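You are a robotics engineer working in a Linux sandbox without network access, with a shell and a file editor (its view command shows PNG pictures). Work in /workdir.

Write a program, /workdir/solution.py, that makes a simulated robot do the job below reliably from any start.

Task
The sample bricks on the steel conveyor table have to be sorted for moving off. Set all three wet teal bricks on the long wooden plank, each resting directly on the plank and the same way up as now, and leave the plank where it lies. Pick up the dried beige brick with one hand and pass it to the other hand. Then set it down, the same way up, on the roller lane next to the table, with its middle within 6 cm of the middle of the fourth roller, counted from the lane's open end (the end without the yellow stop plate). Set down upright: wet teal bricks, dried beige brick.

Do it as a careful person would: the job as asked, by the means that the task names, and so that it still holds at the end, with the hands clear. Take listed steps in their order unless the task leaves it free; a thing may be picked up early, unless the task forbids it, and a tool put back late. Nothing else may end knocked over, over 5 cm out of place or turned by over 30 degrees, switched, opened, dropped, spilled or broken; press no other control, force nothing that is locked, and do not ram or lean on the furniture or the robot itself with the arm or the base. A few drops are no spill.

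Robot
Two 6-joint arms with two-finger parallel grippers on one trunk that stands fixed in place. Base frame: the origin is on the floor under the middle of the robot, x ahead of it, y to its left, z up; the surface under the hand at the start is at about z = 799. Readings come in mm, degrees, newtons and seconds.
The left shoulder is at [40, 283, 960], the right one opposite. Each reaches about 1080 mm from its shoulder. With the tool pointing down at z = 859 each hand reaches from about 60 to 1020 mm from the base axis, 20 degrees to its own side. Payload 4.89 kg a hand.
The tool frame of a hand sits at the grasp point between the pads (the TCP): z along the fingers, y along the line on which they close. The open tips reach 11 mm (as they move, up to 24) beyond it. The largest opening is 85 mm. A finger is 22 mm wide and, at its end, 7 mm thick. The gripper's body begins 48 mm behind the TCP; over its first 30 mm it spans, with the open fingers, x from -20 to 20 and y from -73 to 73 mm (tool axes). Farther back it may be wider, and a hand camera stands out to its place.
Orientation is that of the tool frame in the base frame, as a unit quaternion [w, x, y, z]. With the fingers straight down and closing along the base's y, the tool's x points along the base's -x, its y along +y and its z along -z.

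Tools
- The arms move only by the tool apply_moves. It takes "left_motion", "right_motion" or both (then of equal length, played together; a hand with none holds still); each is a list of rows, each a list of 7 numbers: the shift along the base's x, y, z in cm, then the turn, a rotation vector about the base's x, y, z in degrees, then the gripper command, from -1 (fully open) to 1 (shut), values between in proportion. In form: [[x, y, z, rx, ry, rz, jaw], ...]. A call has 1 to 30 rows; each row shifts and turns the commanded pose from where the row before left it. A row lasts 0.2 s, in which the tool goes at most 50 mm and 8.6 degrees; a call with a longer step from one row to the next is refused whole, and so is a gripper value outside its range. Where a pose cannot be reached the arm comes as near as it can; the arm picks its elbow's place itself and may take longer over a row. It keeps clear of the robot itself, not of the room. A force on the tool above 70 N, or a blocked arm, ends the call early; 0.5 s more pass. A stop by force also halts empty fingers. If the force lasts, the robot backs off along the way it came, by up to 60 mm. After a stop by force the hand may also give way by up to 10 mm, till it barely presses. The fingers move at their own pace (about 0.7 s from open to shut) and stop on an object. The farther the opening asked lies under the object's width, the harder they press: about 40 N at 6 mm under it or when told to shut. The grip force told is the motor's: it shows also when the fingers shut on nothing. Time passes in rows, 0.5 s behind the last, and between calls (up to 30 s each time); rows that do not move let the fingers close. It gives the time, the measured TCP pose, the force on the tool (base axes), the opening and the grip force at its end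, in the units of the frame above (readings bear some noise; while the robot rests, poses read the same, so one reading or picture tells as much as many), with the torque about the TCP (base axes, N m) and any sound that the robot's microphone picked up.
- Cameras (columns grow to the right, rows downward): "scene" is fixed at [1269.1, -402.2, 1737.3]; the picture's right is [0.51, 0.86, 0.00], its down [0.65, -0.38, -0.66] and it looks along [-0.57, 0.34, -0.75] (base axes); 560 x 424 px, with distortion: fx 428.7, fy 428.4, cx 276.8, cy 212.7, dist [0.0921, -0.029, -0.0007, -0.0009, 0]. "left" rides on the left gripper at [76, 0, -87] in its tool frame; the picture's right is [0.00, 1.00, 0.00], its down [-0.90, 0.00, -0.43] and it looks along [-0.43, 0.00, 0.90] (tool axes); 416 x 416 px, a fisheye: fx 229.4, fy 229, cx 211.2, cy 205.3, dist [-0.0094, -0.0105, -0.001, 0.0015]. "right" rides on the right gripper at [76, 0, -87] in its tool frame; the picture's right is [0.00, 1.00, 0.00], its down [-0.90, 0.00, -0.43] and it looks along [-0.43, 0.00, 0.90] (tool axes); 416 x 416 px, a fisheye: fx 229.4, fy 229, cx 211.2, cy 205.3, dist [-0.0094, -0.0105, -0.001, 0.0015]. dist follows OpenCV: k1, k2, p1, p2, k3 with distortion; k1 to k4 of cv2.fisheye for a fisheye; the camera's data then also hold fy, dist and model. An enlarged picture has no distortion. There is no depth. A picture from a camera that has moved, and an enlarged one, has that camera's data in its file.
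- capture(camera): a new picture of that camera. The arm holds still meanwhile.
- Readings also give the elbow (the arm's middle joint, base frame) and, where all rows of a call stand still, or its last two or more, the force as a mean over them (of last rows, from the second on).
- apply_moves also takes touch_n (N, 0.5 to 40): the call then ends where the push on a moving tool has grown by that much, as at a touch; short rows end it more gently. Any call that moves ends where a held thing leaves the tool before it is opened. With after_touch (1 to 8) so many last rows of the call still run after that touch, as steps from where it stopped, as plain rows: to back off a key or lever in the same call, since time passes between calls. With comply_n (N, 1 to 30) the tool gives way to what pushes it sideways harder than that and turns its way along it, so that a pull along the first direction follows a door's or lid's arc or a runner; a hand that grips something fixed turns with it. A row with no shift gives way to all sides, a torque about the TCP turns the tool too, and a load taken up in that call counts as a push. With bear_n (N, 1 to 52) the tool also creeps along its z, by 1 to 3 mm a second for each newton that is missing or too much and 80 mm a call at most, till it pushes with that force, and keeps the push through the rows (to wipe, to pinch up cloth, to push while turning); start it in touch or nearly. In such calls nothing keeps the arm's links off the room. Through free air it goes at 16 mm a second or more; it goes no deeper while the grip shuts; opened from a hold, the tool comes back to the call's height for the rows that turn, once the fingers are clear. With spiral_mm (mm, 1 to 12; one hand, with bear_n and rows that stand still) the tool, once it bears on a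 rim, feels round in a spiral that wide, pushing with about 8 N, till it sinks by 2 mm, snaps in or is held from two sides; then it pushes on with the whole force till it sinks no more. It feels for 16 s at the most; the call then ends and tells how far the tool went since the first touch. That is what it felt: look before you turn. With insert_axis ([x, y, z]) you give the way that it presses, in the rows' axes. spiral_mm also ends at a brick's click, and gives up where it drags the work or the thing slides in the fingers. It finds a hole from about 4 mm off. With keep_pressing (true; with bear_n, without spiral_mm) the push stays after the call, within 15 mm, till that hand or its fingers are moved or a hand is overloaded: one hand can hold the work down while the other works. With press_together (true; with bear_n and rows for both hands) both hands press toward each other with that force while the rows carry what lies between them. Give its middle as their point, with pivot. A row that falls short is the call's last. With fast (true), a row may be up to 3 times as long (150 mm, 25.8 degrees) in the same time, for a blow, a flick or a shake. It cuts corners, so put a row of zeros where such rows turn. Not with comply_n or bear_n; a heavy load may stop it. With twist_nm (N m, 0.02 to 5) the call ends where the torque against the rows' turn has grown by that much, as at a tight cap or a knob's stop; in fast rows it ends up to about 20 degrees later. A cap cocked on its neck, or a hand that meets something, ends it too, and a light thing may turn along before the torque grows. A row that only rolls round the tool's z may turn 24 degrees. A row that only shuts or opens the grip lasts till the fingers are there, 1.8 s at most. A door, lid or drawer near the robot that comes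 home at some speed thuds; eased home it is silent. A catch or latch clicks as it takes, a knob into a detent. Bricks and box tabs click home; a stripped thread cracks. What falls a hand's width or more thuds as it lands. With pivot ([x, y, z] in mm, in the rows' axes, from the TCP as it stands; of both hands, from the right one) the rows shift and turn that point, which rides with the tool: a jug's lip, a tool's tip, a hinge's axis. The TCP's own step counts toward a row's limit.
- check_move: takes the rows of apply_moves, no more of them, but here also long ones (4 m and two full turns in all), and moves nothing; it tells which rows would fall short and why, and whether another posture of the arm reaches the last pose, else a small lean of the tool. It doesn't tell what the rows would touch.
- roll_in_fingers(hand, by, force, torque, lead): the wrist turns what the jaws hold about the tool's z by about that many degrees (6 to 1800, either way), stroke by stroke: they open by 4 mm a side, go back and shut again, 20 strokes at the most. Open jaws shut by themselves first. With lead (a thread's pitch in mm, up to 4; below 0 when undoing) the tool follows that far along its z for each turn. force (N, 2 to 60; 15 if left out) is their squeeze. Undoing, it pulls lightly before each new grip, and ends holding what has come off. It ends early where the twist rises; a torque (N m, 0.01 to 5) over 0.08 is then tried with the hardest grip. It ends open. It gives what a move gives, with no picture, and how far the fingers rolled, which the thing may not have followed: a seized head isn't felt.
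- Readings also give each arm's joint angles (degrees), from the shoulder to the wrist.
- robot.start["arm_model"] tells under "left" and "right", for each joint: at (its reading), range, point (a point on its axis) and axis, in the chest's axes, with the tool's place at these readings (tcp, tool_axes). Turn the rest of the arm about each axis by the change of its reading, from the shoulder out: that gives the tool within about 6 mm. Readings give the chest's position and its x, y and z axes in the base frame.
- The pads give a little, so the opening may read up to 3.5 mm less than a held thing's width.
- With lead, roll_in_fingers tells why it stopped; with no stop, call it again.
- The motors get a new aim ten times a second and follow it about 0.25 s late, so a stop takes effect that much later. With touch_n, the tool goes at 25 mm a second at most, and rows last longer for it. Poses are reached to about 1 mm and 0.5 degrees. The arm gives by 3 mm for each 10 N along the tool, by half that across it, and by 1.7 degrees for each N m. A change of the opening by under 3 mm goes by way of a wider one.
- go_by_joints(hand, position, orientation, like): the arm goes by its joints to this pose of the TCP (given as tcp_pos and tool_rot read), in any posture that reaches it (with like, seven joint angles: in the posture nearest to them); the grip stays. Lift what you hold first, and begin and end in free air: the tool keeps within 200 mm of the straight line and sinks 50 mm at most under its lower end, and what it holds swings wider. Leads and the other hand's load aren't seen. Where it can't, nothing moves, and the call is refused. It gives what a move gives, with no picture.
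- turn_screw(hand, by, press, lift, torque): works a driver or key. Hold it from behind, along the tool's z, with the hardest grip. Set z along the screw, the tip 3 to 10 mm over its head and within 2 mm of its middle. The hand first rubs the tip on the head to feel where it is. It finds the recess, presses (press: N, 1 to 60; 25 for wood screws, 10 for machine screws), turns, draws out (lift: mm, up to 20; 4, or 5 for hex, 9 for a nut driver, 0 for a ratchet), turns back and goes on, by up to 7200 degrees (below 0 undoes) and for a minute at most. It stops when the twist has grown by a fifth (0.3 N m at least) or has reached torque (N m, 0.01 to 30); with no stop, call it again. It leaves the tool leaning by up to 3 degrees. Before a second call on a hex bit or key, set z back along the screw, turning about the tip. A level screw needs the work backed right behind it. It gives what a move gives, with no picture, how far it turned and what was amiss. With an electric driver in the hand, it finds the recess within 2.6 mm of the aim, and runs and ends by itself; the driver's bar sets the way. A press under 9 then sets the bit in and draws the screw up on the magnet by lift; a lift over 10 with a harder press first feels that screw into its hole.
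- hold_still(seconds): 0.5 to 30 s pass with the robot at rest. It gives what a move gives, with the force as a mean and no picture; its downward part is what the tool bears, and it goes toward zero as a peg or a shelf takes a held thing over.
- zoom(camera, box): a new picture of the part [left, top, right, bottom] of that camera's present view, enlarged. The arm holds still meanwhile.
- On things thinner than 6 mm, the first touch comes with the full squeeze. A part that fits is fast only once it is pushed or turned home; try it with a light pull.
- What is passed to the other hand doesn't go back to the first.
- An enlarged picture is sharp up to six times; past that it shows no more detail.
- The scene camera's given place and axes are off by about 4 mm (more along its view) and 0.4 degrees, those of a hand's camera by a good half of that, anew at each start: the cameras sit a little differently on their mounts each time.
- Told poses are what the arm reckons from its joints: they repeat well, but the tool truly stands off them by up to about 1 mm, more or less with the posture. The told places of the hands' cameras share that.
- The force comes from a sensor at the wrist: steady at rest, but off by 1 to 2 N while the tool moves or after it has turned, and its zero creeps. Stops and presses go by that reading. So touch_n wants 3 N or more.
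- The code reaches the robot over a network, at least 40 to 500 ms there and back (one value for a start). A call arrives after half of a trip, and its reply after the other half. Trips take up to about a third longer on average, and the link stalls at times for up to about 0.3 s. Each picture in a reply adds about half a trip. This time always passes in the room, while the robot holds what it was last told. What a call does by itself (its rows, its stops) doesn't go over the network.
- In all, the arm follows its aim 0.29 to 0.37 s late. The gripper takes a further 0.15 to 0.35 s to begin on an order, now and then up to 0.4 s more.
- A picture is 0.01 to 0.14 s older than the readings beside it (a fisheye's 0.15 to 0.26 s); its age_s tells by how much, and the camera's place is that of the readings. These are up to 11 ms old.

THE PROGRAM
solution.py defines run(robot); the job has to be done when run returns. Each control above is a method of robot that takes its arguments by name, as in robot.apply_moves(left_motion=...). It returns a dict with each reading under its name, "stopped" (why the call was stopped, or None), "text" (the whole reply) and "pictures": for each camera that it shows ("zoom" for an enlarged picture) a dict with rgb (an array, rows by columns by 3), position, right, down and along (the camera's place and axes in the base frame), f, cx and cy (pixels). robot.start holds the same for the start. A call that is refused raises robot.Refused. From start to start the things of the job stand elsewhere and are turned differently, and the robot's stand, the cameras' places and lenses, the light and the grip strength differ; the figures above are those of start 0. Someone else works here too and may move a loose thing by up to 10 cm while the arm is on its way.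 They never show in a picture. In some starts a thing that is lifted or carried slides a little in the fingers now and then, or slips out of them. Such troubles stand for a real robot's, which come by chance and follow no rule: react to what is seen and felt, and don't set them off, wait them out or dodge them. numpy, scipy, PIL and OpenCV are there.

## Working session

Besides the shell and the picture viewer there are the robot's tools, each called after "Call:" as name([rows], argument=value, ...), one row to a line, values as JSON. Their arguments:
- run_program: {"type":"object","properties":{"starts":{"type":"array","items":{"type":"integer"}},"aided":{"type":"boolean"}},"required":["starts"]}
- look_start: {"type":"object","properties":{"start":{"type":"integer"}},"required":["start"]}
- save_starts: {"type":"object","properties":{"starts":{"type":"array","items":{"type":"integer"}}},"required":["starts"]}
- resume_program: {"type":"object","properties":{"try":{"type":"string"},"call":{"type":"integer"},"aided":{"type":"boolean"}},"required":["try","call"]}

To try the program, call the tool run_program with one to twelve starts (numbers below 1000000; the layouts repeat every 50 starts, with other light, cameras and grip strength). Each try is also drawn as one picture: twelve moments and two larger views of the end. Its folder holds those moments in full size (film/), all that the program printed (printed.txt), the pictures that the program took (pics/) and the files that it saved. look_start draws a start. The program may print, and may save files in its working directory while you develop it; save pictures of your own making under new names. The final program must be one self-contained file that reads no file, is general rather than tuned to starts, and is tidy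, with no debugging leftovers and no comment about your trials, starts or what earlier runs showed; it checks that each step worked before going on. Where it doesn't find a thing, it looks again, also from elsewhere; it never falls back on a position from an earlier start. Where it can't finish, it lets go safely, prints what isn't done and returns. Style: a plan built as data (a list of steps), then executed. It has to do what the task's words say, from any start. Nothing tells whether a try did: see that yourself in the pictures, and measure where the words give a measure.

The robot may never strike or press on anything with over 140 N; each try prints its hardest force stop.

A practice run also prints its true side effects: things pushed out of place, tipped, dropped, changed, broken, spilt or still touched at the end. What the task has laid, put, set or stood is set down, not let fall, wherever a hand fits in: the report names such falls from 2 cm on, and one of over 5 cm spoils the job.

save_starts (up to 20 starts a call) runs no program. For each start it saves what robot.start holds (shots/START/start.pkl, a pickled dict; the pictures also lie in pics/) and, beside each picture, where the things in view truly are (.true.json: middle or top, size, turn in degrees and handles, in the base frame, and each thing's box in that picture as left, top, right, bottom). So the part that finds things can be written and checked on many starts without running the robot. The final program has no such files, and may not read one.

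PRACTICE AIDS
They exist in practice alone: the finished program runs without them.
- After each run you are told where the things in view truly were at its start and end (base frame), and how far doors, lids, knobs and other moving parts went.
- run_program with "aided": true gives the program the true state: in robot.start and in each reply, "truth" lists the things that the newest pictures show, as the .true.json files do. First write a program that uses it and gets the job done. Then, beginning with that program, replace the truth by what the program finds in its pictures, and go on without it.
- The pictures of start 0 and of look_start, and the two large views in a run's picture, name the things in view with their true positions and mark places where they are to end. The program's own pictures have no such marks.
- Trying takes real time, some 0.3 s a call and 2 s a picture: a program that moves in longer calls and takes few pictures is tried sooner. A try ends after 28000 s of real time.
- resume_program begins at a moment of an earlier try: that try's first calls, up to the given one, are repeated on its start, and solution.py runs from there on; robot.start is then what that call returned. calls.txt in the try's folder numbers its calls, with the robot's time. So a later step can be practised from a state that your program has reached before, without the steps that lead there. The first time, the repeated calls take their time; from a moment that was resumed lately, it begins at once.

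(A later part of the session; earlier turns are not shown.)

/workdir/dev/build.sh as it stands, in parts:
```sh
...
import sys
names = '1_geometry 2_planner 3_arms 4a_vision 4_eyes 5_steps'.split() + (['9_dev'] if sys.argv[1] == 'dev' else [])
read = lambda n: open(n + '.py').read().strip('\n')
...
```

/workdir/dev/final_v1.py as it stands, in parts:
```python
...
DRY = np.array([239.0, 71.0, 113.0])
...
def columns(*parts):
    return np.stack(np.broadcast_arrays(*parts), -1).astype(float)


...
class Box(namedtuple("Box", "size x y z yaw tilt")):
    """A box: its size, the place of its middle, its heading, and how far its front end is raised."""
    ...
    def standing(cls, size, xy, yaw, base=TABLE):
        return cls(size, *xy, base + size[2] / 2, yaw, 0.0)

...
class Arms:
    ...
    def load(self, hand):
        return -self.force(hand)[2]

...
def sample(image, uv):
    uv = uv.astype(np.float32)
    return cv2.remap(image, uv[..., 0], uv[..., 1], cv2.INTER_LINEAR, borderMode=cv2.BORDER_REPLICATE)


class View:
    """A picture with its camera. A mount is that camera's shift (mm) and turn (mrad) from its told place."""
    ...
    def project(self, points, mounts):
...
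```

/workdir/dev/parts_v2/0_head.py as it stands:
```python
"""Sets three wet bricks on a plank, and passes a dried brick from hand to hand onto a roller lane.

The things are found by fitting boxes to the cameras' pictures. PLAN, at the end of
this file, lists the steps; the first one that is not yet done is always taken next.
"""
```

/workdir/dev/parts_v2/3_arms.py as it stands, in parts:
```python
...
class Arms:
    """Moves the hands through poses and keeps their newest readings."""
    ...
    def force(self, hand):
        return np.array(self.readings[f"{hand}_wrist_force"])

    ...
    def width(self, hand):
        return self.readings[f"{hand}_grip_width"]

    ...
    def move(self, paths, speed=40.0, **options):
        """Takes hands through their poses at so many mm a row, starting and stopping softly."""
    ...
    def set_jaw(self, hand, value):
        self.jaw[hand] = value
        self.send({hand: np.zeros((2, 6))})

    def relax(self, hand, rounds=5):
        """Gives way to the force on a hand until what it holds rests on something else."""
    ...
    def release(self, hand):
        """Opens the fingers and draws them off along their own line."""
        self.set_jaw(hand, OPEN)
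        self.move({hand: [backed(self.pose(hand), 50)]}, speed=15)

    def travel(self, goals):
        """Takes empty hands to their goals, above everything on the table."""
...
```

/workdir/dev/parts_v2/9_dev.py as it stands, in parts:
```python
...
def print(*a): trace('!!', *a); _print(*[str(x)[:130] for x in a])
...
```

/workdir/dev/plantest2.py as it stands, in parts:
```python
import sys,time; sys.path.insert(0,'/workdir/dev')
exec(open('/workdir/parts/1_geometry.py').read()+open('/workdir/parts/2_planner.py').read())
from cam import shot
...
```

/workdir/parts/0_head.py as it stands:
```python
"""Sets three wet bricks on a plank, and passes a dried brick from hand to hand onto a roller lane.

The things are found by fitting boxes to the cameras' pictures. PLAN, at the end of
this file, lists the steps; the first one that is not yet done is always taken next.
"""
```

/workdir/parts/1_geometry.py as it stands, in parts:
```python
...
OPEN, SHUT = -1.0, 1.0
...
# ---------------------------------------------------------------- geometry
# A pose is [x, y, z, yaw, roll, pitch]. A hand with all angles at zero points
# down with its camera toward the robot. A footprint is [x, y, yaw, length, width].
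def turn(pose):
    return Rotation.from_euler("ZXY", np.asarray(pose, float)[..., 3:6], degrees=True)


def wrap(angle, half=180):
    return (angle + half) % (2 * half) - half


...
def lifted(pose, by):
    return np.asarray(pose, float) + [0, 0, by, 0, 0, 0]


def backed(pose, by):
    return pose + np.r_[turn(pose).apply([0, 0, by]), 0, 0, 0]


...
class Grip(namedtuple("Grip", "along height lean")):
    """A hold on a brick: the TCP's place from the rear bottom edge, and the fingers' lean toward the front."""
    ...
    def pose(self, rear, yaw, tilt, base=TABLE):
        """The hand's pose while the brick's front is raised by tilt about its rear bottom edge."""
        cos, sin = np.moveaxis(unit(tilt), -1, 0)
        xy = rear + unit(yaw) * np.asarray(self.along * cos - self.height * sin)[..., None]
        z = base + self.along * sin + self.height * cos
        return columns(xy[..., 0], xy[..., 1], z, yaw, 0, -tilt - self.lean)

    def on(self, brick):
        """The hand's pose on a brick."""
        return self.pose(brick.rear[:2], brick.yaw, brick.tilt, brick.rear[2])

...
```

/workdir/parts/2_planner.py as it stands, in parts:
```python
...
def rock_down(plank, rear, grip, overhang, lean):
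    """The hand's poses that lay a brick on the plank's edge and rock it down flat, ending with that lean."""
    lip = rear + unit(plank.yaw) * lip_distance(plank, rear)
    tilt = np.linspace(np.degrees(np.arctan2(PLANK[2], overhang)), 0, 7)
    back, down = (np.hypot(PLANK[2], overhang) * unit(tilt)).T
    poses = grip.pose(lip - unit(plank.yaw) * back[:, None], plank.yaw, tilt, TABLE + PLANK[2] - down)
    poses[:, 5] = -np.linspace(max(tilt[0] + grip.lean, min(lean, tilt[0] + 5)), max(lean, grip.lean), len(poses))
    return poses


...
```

```bash
cd /workdir; cat runs/021_start52/trace.txt | sed 's/  */ /g'; python3 - <<'E'
from PIL import Image
import glob
fs=[f for f in sorted(glob.glob('runs/021_start52/pics/*.png'))][4:]
print(fs)
ims=[Image.open(f) for f in fs[:6]]
o=Image.new('RGB',(1400,850))
x=0
for i,m in enumerate(ims):
    if i==3: x=0
    o.paste(m,(x,425*(i//3))); x+=m.size[0]
o.save('dev/v.png')
E
```

```text
{'name': 'dried brick', 'centre': [624.0, 696.0, 856.0], 'size': [239.0, 71.0, 113.0], 'yaw': -104.0, 'tilt': 0, 'foot_top_z': [800.0, 913.0]}
touch stopped in row 10 (left hand): the force on the tool changed by as much as was a
0 tip in brick [ 0.1 -30.5 0.9] [-0.3 0.5 -0.7] [624.0, 696.0, 856.0]
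touch stopped in row 8 (left hand): the force on the tool changed by as much as was as
35 tip in brick [ 35.2 -36.5 0.1] [-0.9 -0.2 -0.3] [624.0, 696.0, 856.0]
['runs/021_start52/pics/006_left.png', 'runs/021_start52/pics/007_scene.png', 'runs/021_start52/pics/010_left.png', 'runs/021_start52/pics/013_left.png', 'runs/021_start52/pics/017_left.png', 'runs/021_start52/pics/021_left.png']
```

View /workdir/dev/v.png

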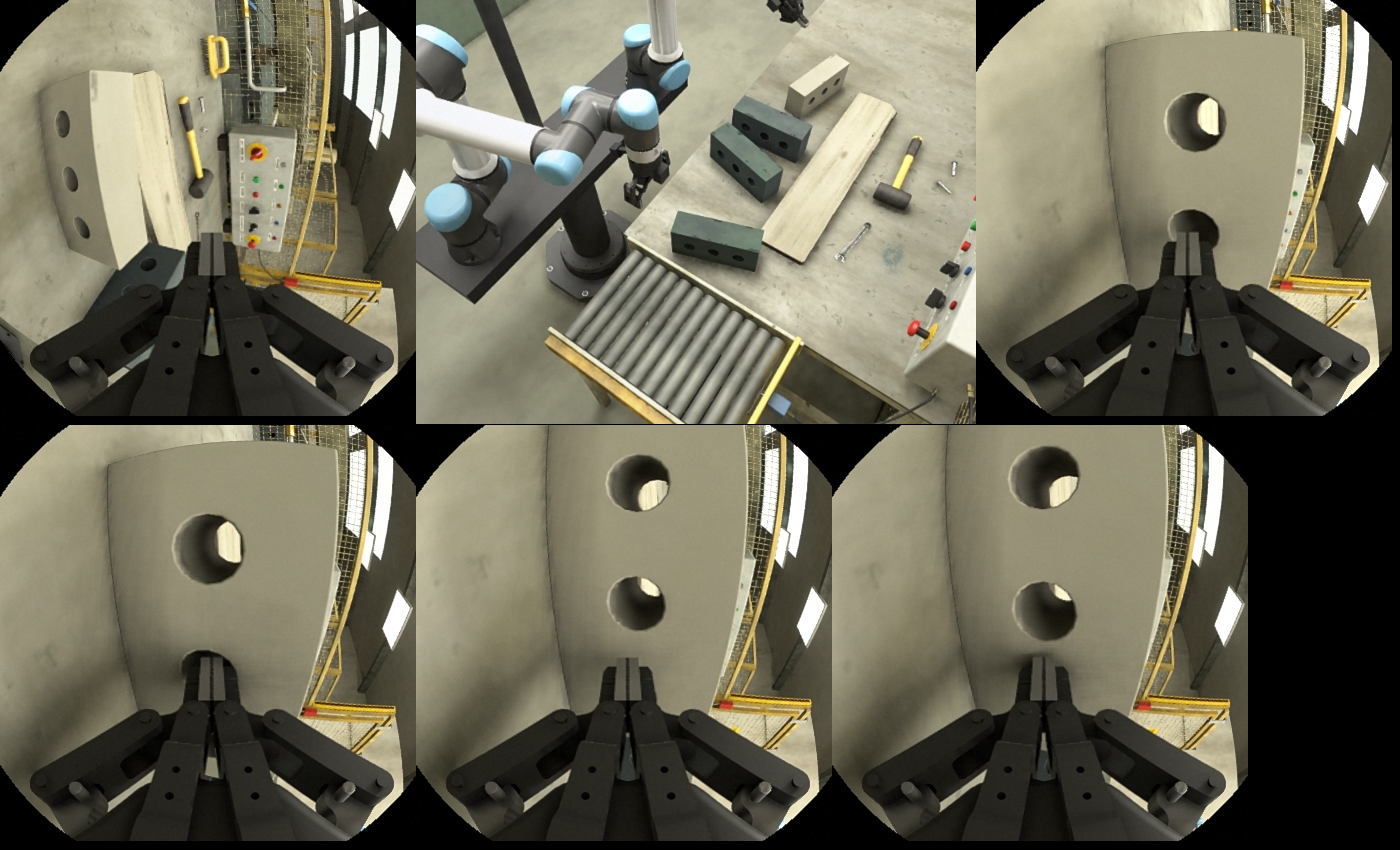

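```bash
cd /workdir; cat > dev/hole.py <<'E'
import sys, json; sys.path.insert(0,'dev')
from final_v1 import *
from PIL import Image
b = Box.standing(DRY, (624,696), -104)
outs=[]
for n in ('010','017'):
    j=json.load(open(f'runs/021_start52/pics/{n}_left.json')); j['rgb']=np.array(Image.open(f'runs/021_start52/pics/{n}_left.png'))[...,:3]
    if 'f' not in j: print(j.keys())
    v=View('left',j)
    a,z=np.meshgrid(np.arange(-130,130,0.25),np.arange(65,-65,-0.25))
    P=b.middle+columns(a,-35.5,z)@b.axes
    im=sample(j['rgb'],v.project(P,np.zeros((3,6)))).copy()
    for k in range(-120,121,10): im[:, int((k+130)*4)] = (im[:, int((k+130)*4)]*0.6+np.array([255,0,0] if k%50==0 else [0,0,255])*0.4)
    for k in range(-60,61,10): im[int((65-k)*4)] = (im[int((65-k)*4)]*0.6+np.array([255,0,0] if k%50==0 else [0,0,255])*0.4)
    outs.append(im)
Image.fromarray(np.vstack(outs)).save('dev/v.png')
E
python3 -B dev/hole.py
```

```text
(no output)
```

View /workdir/dev/v.png

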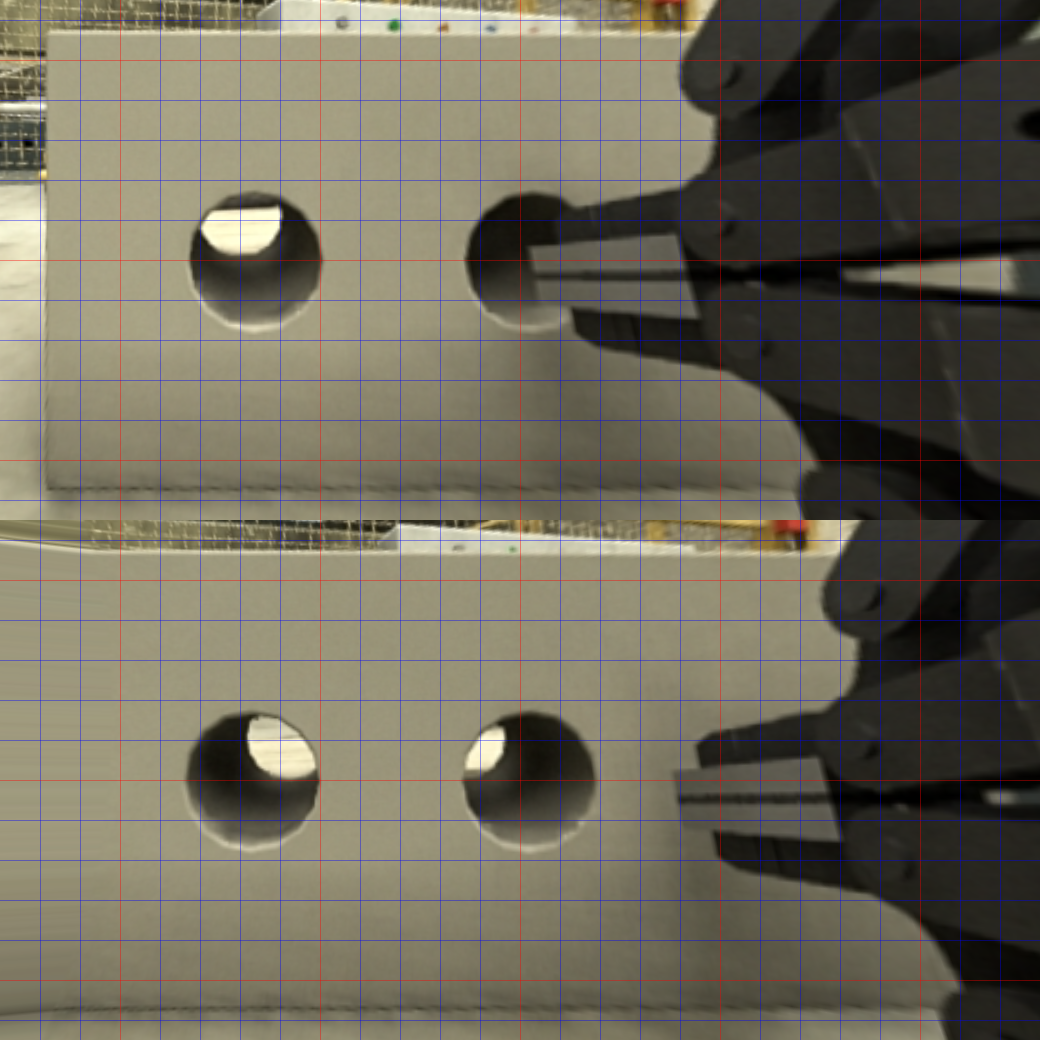

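```bash
cd /workdir; cat > dev/sub.py <<'E'
def sub(p, *pairs):
    s = open(p).read()
    for a, b in pairs:
        assert s.count(a) == 1, (p, a, s.count(a))
        s = s.replace(a, b)
    open(p, 'w').write(s)
E
grep -n 'ZXY\|\[5\]\|, 5\]' parts/*.py | cut -c1-170
python3 - <<'E'
import sys,re; sys.path.insert(0,'dev')
from sub import sub
for p in ('1_geometry','2_planner','3_arms','5_steps','9_dev'):
    s=open(f'parts/{p}.py').read()
    s=s.replace('ZXY','ZYX').replace('[5]','[4]').replace('poses[:, 5]','poses[:, 4]')
    open(f'parts/{p}.py','w').write(s)
sub('parts/1_geometry.py',('[x, y, z, yaw, roll, pitch]','[x, y, z, yaw, pitch, roll]'),('z, yaw, 0, -tilt - self.lean)','z, yaw, -tilt - self.lean, 0)'))
s=open('parts/4_eyes.py').read()
s,n=re.subn(r', 0, (-\d+)\]', r', \1, 0]', s); print(n)
open('parts/4_eyes.py','w').write(s)
E
sed -n 1,14p parts/4_eyes.py
cat > dev/exp5.py <<'E'

np.set_printoptions(precision=1, suppress=True, linewidth=220)
def run(robot):
    A = Arms(robot); h = 'left'; out = open('trace.txt', 'w')
    def P(*a): print(*a, file=out, flush=True)
    def dry(): return [t for t in A.readings['truth'] if 'dried' in t['name']][0]
    def box():
        A.readings['truth'] = robot.capture(camera=h)['truth']; t = dry()
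        return Box.standing(DRY, t['centre'][:2], wrap(t['yaw'], 90))
    def note(tag):
        t = dry(); p = A.pose(h)
        P(tag, p, 'F', A.force(h), 'M', np.round(A.readings[h + '_moment'], 2).tolist(), 'w', A.width(h), 'g', A.readings[h + '_grasp_force'], '|', t['centre'], t['yaw'], t['tilt'], t['foot_top_z'][0], 'in', turn(p).inv().apply(t['centre'] - p[:3]))
    A.travel({h: [560, 600, 1100, 0, 0, 0]})
    b = box(); G = Grip(119.5, 88, 0); g = G.on(b)
    A.travel({h: backed(g, 70)}); A.move({h: [g]}, speed=5, touch_n=7); A.set_jaw(h, SHUT); note('shut')
    A.move({h: [lifted(g, 7)]}, speed=3); note('up')
    A.move({h: [[510, 640, g[2] + 7, 0, 0, 0]]}, speed=10); note('dragged')
    A.relax(h); A.release(h); b = box(); note('free')
    def at(off, up=0, roll=-90): return np.r_[b.middle + [0, 35.5 + off, 34.5 + up] @ b.axes, b.yaw, 0, roll]
    A.move({h: [lifted(A.pose(h), 60), at(100, 100), at(60)]}, speed=30); A.set_jaw(h, 1 - 2 * 57 / 85); note('before'); P(A.readings[h + '_joint angles'])
    robot.capture(camera=h); robot.capture(camera='scene')
    A.move({h: [at(26)]}, speed=10); note('near'); robot.capture(camera=h)
    try: A.move({h: [at(-18)]}, speed=3, touch_n=5)
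    except Trouble as e: P('touch')
    note('in'); robot.capture(camera=h)
    A.set_jaw(h, SHUT); note('shut'); robot.capture(camera=h)
    with suppress(Trouble):
        for up in (3, 3, 3, 6, 20):
            A.move({h: [lifted(A.pose(h), up)]}, speed=3); note('up')
        robot.capture(camera=h); p = A.pose(h)
        for d in ([0, 60, 0, 0, 0, 0], [0, 0, 0, 0, 0, 0], [0, 0, 20, 0, 0, 12], [0, 0, 25, 0, 0, 25], [0, 60, 25, 0, 0, 25], [0, 0, 25, 0, 0, 35], [0, 0, 0, 0, 0, 0]):
            A.move({h: [p + d]}, speed=12); note('carry')
        A.relax(h, 25); note('down')
    A.set_jaw(h, 1 - 2 * 57 / 85); note('open')
    with suppress(Trouble): A.move({h: [backed(A.pose(h), 50)]}, speed=8)
    note('out')
E
cat parts/0_head.py parts/1_geometry.py parts/3_arms.py dev/exp5.py > solution.py; python3 -B -c "import solution"
```

```text
parts/1_geometry.py:35:    return Rotation.from_euler("ZXY", np.asarray(pose, float)[..., 3:6], degrees=True)
parts/1_geometry.py:177:        return cls(along, height, -pose[5] - brick.tilt)
parts/1_geometry.py:192:        brick = Box(size, 0, 0, 0, pose[3], -pose[5] - self.lean)
parts/2_planner.py:112:    poses[:, 5] = -np.linspace(max(tilt[0] + grip.lean, min(lean, tilt[0] + 5)), max(lean, grip.lean), len(poses))
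parts/3_arms.py:16:        angles = (Rotation.from_quat([x, y, z, w]) * FINGERS_DOWN.inv()).as_euler("ZXY", degrees=True)
parts/4a_vision.py:5:MOUNT_PLAY = ([3, 3, 5, 5, 5, 5], [2, 2, 2, 3, 3, 3], [2, 2, 2, 3, 3, 3])
parts/5_steps.py:93:        holders = sorted(filter(arms.holds, SIDE), key=lambda hand: -abs(arms.pose(hand)[5]))
parts/5_steps.py:162:        angles = np.linspace(0, -self.arms.pose("right")[5], 13)
parts/5_steps.py:169:            paths[hand] = np.c_[places, (swings * turn(pose)).as_euler("ZXY", degrees=True)]
parts/9_dev.py:35:        T = Box(size, *t['centre'], p[3], t['tilt'] * (1 if size is WET else -1)); a, _, z = T.axes @ (p[:3] - T.rear); txt = f"true {np.array([a, z, -p
5

Scene = namedtuple("Scene", "wet dry plank roller lane")

# Where the hands look from: the usual round, and further rounds for when something is not found.
LOOKOUTS = (
    ({"left": [660, 110, 1250, -80, 0, 0], "right": [560, -350, 1200, 0, 0, 0]},
     {"left": [640, 380, 1250, 0, -12, 0]},
     {"left": [660, 640, 1250, 80, 0, 0], "right": [380, -450, 1200, 0, 0, 0]}),
    ({"left": [620, 780, 1200, -20, -8, 0], "right": [620, -300, 1250, 0, -8, 0]},
     {"left": [700, 330, 1220, 70, 0, 0], "right": [500, -400, 1250, 0, -8, 0]},
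     {"left": [560, 450, 1230, -30, -15, 0]}),
)
```

Call:
run_program(starts=[50], aided=true)

```text
start 50: the program ran to its end; ended at 102 s after 43 calls; force stops 0; side effects: none; picture: runs/022_start50/film.png
truly, at the start (base frame, mm): wet brick middle [581.0, 338.0, 860.0], turned -167.0 degrees; wooden plank middle [889.0, 250.0, 811.0], turned 0.0 degrees; wet brick middle [630.0, -90.0, 860.0], turned -177.0 degrees; wet brick middle [537.0, 87.0, 860.0], turned -27.0 degrees; dried brick middle [528.0, 605.0, 856.0], turned 77.0 degrees; roller lane top [520.0, -380.0, 800.0], turned -90.0 degrees; third lane roller middle [513.0, -380.0, 780.0], turned to 0.0 degrees (shut 0.0, open 360.0); second lane roller middle [469.0, -380.0, 780.0], turned to 0.0 degrees (shut 0.0, open 360.0); fourth lane roller middle [557.0, -380.0, 780.0], turned to 0.0 degrees (shut 0.0, open 360.0); first lane roller middle [425.0, -380.0, 780.0], turned to 0.0 degrees (shut 0.0, open 360.0); fifth lane roller middle [601.0, -380.0, 780.0], turned to 0.0 degrees (shut 0.0, open 360.0); sixth lane roller middle [645.0, -380.0, 780.0], turned to 0.0 degrees (shut 0.0, open 360.0); seventh lane roller middle [689.0, -380.0, 780.0], turned to 0.0 degrees (shut 0.0, open 360.0)
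truly, at the end (base frame, mm): wet brick middle [581.0, 338.0, 860.0], turned -167.0 degrees; wooden plank middle [889.0, 250.0, 811.0], turned 0.0 degrees; wet brick middle [630.0, -90.0, 860.0], turned -177.0 degrees; wet brick middle [537.0, 87.0, 860.0], turned -27.0 degrees; dried brick middle [505.0, 640.0, 856.0], turned 6.0 degrees; roller lane top [520.0, -380.0, 800.0], turned -90.0 degrees; third lane roller middle [513.0, -380.0, 780.0], turned to 0.0 degrees (shut 0.0, open 360.0); second lane roller middle [469.0, -380.0, 780.0], turned to 0.0 degrees (shut 0.0, open 360.0); fourth lane roller middle [557.0, -380.0, 780.0], turned to 0.0 degrees (shut 0.0, open 360.0); first lane roller middle [425.0, -380.0, 780.0], turned to 0.0 degrees (shut 0.0, open 360.0); fifth lane roller middle [601.0, -380.0, 780.0], turned to 0.0 degrees (shut 0.0, open 360.0); sixth lane roller middle [645.0, -380.0, 780.0], turned to 0.0 degrees (shut 0.0, open 360.0); seventh lane roller middle [689.0, -380.0, 780.0], turned to 0.0 degrees (shut 0.0, open 360.0)
truly, parts that move: third lane roller turns from 0 (shut) to 360 (open) degrees: 0 at the start, 0 to 0 on the way, 0 at the end; second lane roller turns from 0 (shut) to 360 (open) degrees: 0 at the start, 0 to 0 on the way, 0 at the end; fourth lane roller turns from 0 (shut) to 360 (open) degrees: 0 at the start, 0 to 0 on the way, 0 at the end; first lane roller turns from 0 (shut) to 360 (open) degrees: 0 at the start, 0 to 0 on the way, 0 at the end; fifth lane roller turns from 0 (shut) to 360 (open) degrees: 0 at the start, 0 to 0 on the way, 0 at the end; sixth lane roller turns from 0 (shut) to 360 (open) degrees: 0 at the start, 0 to 0 on the way, 0 at the end; seventh lane roller turns from 0 (shut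) to 360 (open) degrees: 0 at the start, 0 to 0 on the way, 0 at the end
```

```bash
cd /workdir; cat runs/022_start50/trace.txt | sed 's/  */ /g'; cat > dev/sheet.py <<'E'
import sys
from PIL import Image
import glob
fs=sorted(glob.glob(f'runs/{sys.argv[1]}/pics/*.png'))[eval('slice('+sys.argv[2]+')')]
print([f.split('/')[-1] for f in fs])
o=Image.new('RGB',(1400,425*((len(fs)+2)//3)))
for i,f in enumerate(fs):
    m=Image.open(f)
    if i%3==0: x=0
    o.paste(m,(x,425*(i//3))); x+=m.size[0]
o.save('dev/v.png')
E
python3 dev/sheet.py 022_start50 -6,None
```

```text
shut [528.3 605.3 888.3 77. 0.1 0.1] F [ 1.5 -0.3 -0.5] M [0.18, 0.55, -0.13] w 71.3 g 20.9 | [528.0, 605.0, 856.0] 77.0 0 800.0 in [ -0.3 0.2 -32.3]
up [527.9 605.1 888.4 77. 0.1 0.1] F [ 2.6 1. -13.4] M [0.02, 0.2, 0.07] w 71.3 g 20.9 | [528.0, 605.0, 856.0] 77.0 0 800.0 in [ -0. -0.2 -32.4]
dragged [510.1 640.4 896.7 1.4 -0.2 0.1] F [ 2. -2.9 -6.3] M [0.56, 0.04, 0.84] w 73.6 g 21.2 | [506.0, 640.0, 856.0] 7.0 0 800.0 in [ -4.3 -0.4 -40.7]
free [510.6 639.4 946. 0. -0.2 -0.1] F [ 1.3 -0.6 1.2] M [0.18, 0.22, -0.07] w 85.3 g 0.0 | [506.0, 640.0, 856.0] 6.0 0 800.0 in [ -5. 0.8 -90. ]
before [495.7 735.8 890.6 5.9 0.1 -90. ] F [ 0.8 -0.7 0.1] M [0.02, 0.1, -0.19] w 57.3 g 0.1 | [506.0, 640.0, 856.0] 6.0 0 800.0 in [ 0.4 34.6 -96.4]
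[-64.7, 55.2, 0.0, 67.5, 32.7, 58.9, -89.9]
near [499.5 700.9 891.2 5.9 0.1 -90. ] F [ 1.1 -0.3 -0.7] M [-0.08, 0.1, -0.25] w 57.3 g 0.1 | [506.0, 640.0, 856.0] 6.0 0 800.0 in [ 0.2 35.2 -61.2]
in [504.4 658.1 890.7 5.9 0.1 -90. ] F [-0.7 -0.3 0.1] M [0.0, 0.0, 0.1] w 57.3 g 0.0 | [506.0, 640.0, 856.0] 6.0 0 800.0 in [ -0.2 34.7 -18.2]
shut [504.2 658.2 891.9 5.8 0. -90.1] F [ 0.1 -1.4 2.9] M [0.18, 0.1, 0.02] w 41.6 g 20.5 | [506.0, 640.0, 856.0] 6.0 0 800.0 in [ -0.1 35.9 -18.2]
up [504.2 658.2 891.9 5.8 0. -90.1] F [ -1.4 -2. -10.7] M [0.02, -0.06, 0.11] w 41.6 g 21.2 | [506.0, 640.0, 856.0] 6.0 0 800.0 in [ -0.1 35.9 -18.2]
up [504.4 658.2 892.2 5.8 -0. -89.5] F [ -1.3 -2.6 -24.9] M [0.37, 0.04, 0.04] w 41.6 g 20.6 | [506.0, 640.0, 856.0] 6.0 0 800.0 in [ -0.3 36. -18.6]
up [504.5 659.2 894.1 6. -0.4 -89. ] F [ -0.2 -0.3 -30.5] M [0.54, 0.02, 0.03] w 41.6 g 20.7 | [506.0, 641.0, 858.0] 6.0 1 801.0 in [ -0.6 35.8 -18.9]
up [503.9 658.3 905.9 6.1 -0.4 -89.8] F [ 0.2 -0.4 -30.7] M [0.53, 0.03, -0.02] w 41.6 g 20.7 | [505.0, 640.0, 870.0] 6.0 1 813.0 in [ -1.1 35.8 -18.5]
up [504. 658.4 926.7 6.1 -0.4 -89.8] F [ -0.4 -0.8 -30.7] M [0.5, 0.03, 0.04] w 41.6 g 20.6 | [506.0, 640.0, 891.0] 6.0 1 834.0 in [ -0.2 35.6 -18.6]
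carry [504.1 718.4 926.6 6.1 -0.4 -89.8] F [ -0.4 -1.5 -30.3] M [0.56, 0.03, 0.07] w 41.6 g 21.1 | [506.0, 700.0, 891.0] 6.0 1 833.0 in [ -0.3 35.5 -18.6]
carry [504. 658.6 926.4 6.1 -0.4 -89.8] F [ -0.1 -0.6 -30. ] M [0.61, 0.05, 0.04] w 41.6 g 20.8 | [506.0, 640.0, 891.0] 6.0 1 833.0 in [ -0.2 35.3 -18.8]
carry [504. 657.8 947.6 6. -0.1 -78. ] F [ 0.2 -1. -30.8] M [0.3, 0.01, -0.01] w 41.6 g 21.0 | [505.0, 647.0, 909.0] 6.0 11 846.0 in [ -0.2 35.5 -18.7]
carry [504.5 658.2 951.1 6. -0.7 -65.1] F [ 0.2 -0.7 -29.7] M [0.19, 0.0, 0.0] w 41.6 g 20.7 | [504.0, 656.0, 911.0] 6.0 24 843.0 in [ -1.2 35.5 -18.8]
carry [503.4 718.3 951. 6.3 -0.3 -64.5] F [ -0.1 -1.2 -30.1] M [0.18, -0.05, 0.06] w 41.6 g 20.9 | [503.0, 717.0, 911.0] 7.0 25 844.0 in [ -0.8 35.6 -18.3]
carry [503.8 658.4 952.8 6.2 -0.3 -55. ] F [ -0.3 -0.1 -29.2] M [0.01, -0.06, 0.06] w 41.6 g 20.7 | [503.0, 663.0, 913.0] 6.0 34 845.0 in [ -0.5 35.3 -19. ]
carry [504.7 658.4 925.4 6. -0.8 -89.3] F [ -0.3 -0.8 -29.9] M [0.61, 0.06, 0.04] w 41.6 g 21.1 | [506.0, 640.0, 890.0] 6.0 1 831.0 in [ -1.2 35.2 -18.9]
down [503.7 658.1 891.7 6.2 -0.1 -89.8] F [2.5 0.9 0.4] M [0.36, 0.17, 0.21] w 41.6 g 20.6 | [505.0, 640.0, 856.0] 6.0 0 800.0 in [ -0.7 35.6 -18.2]
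open [504. 658.2 891. 5.8 -0.5 -89.7] F [-0.3 -0.8 0.5] M [0.06, -0.01, 0.05] w 57.5 g 0.0 | [505.0, 640.0, 856.0] 6.0 0 800.0 in [ -1.2 34.9 -18.4]
out [499.2 708.5 883.8 5.8 -0.5 -89.6] F [ 0.1 -0.8 -0.6] M [-0.09, -0.03, 0.0] w 57.5 g 0.1 | [505.0, 640.0, 856.0] 6.0 0 800.0 in [ -1.4 27.3 -68.9]
['022_left.png', '023_scene.png', '025_left.png', '028_left.png', '030_left.png', '038_left.png']
```

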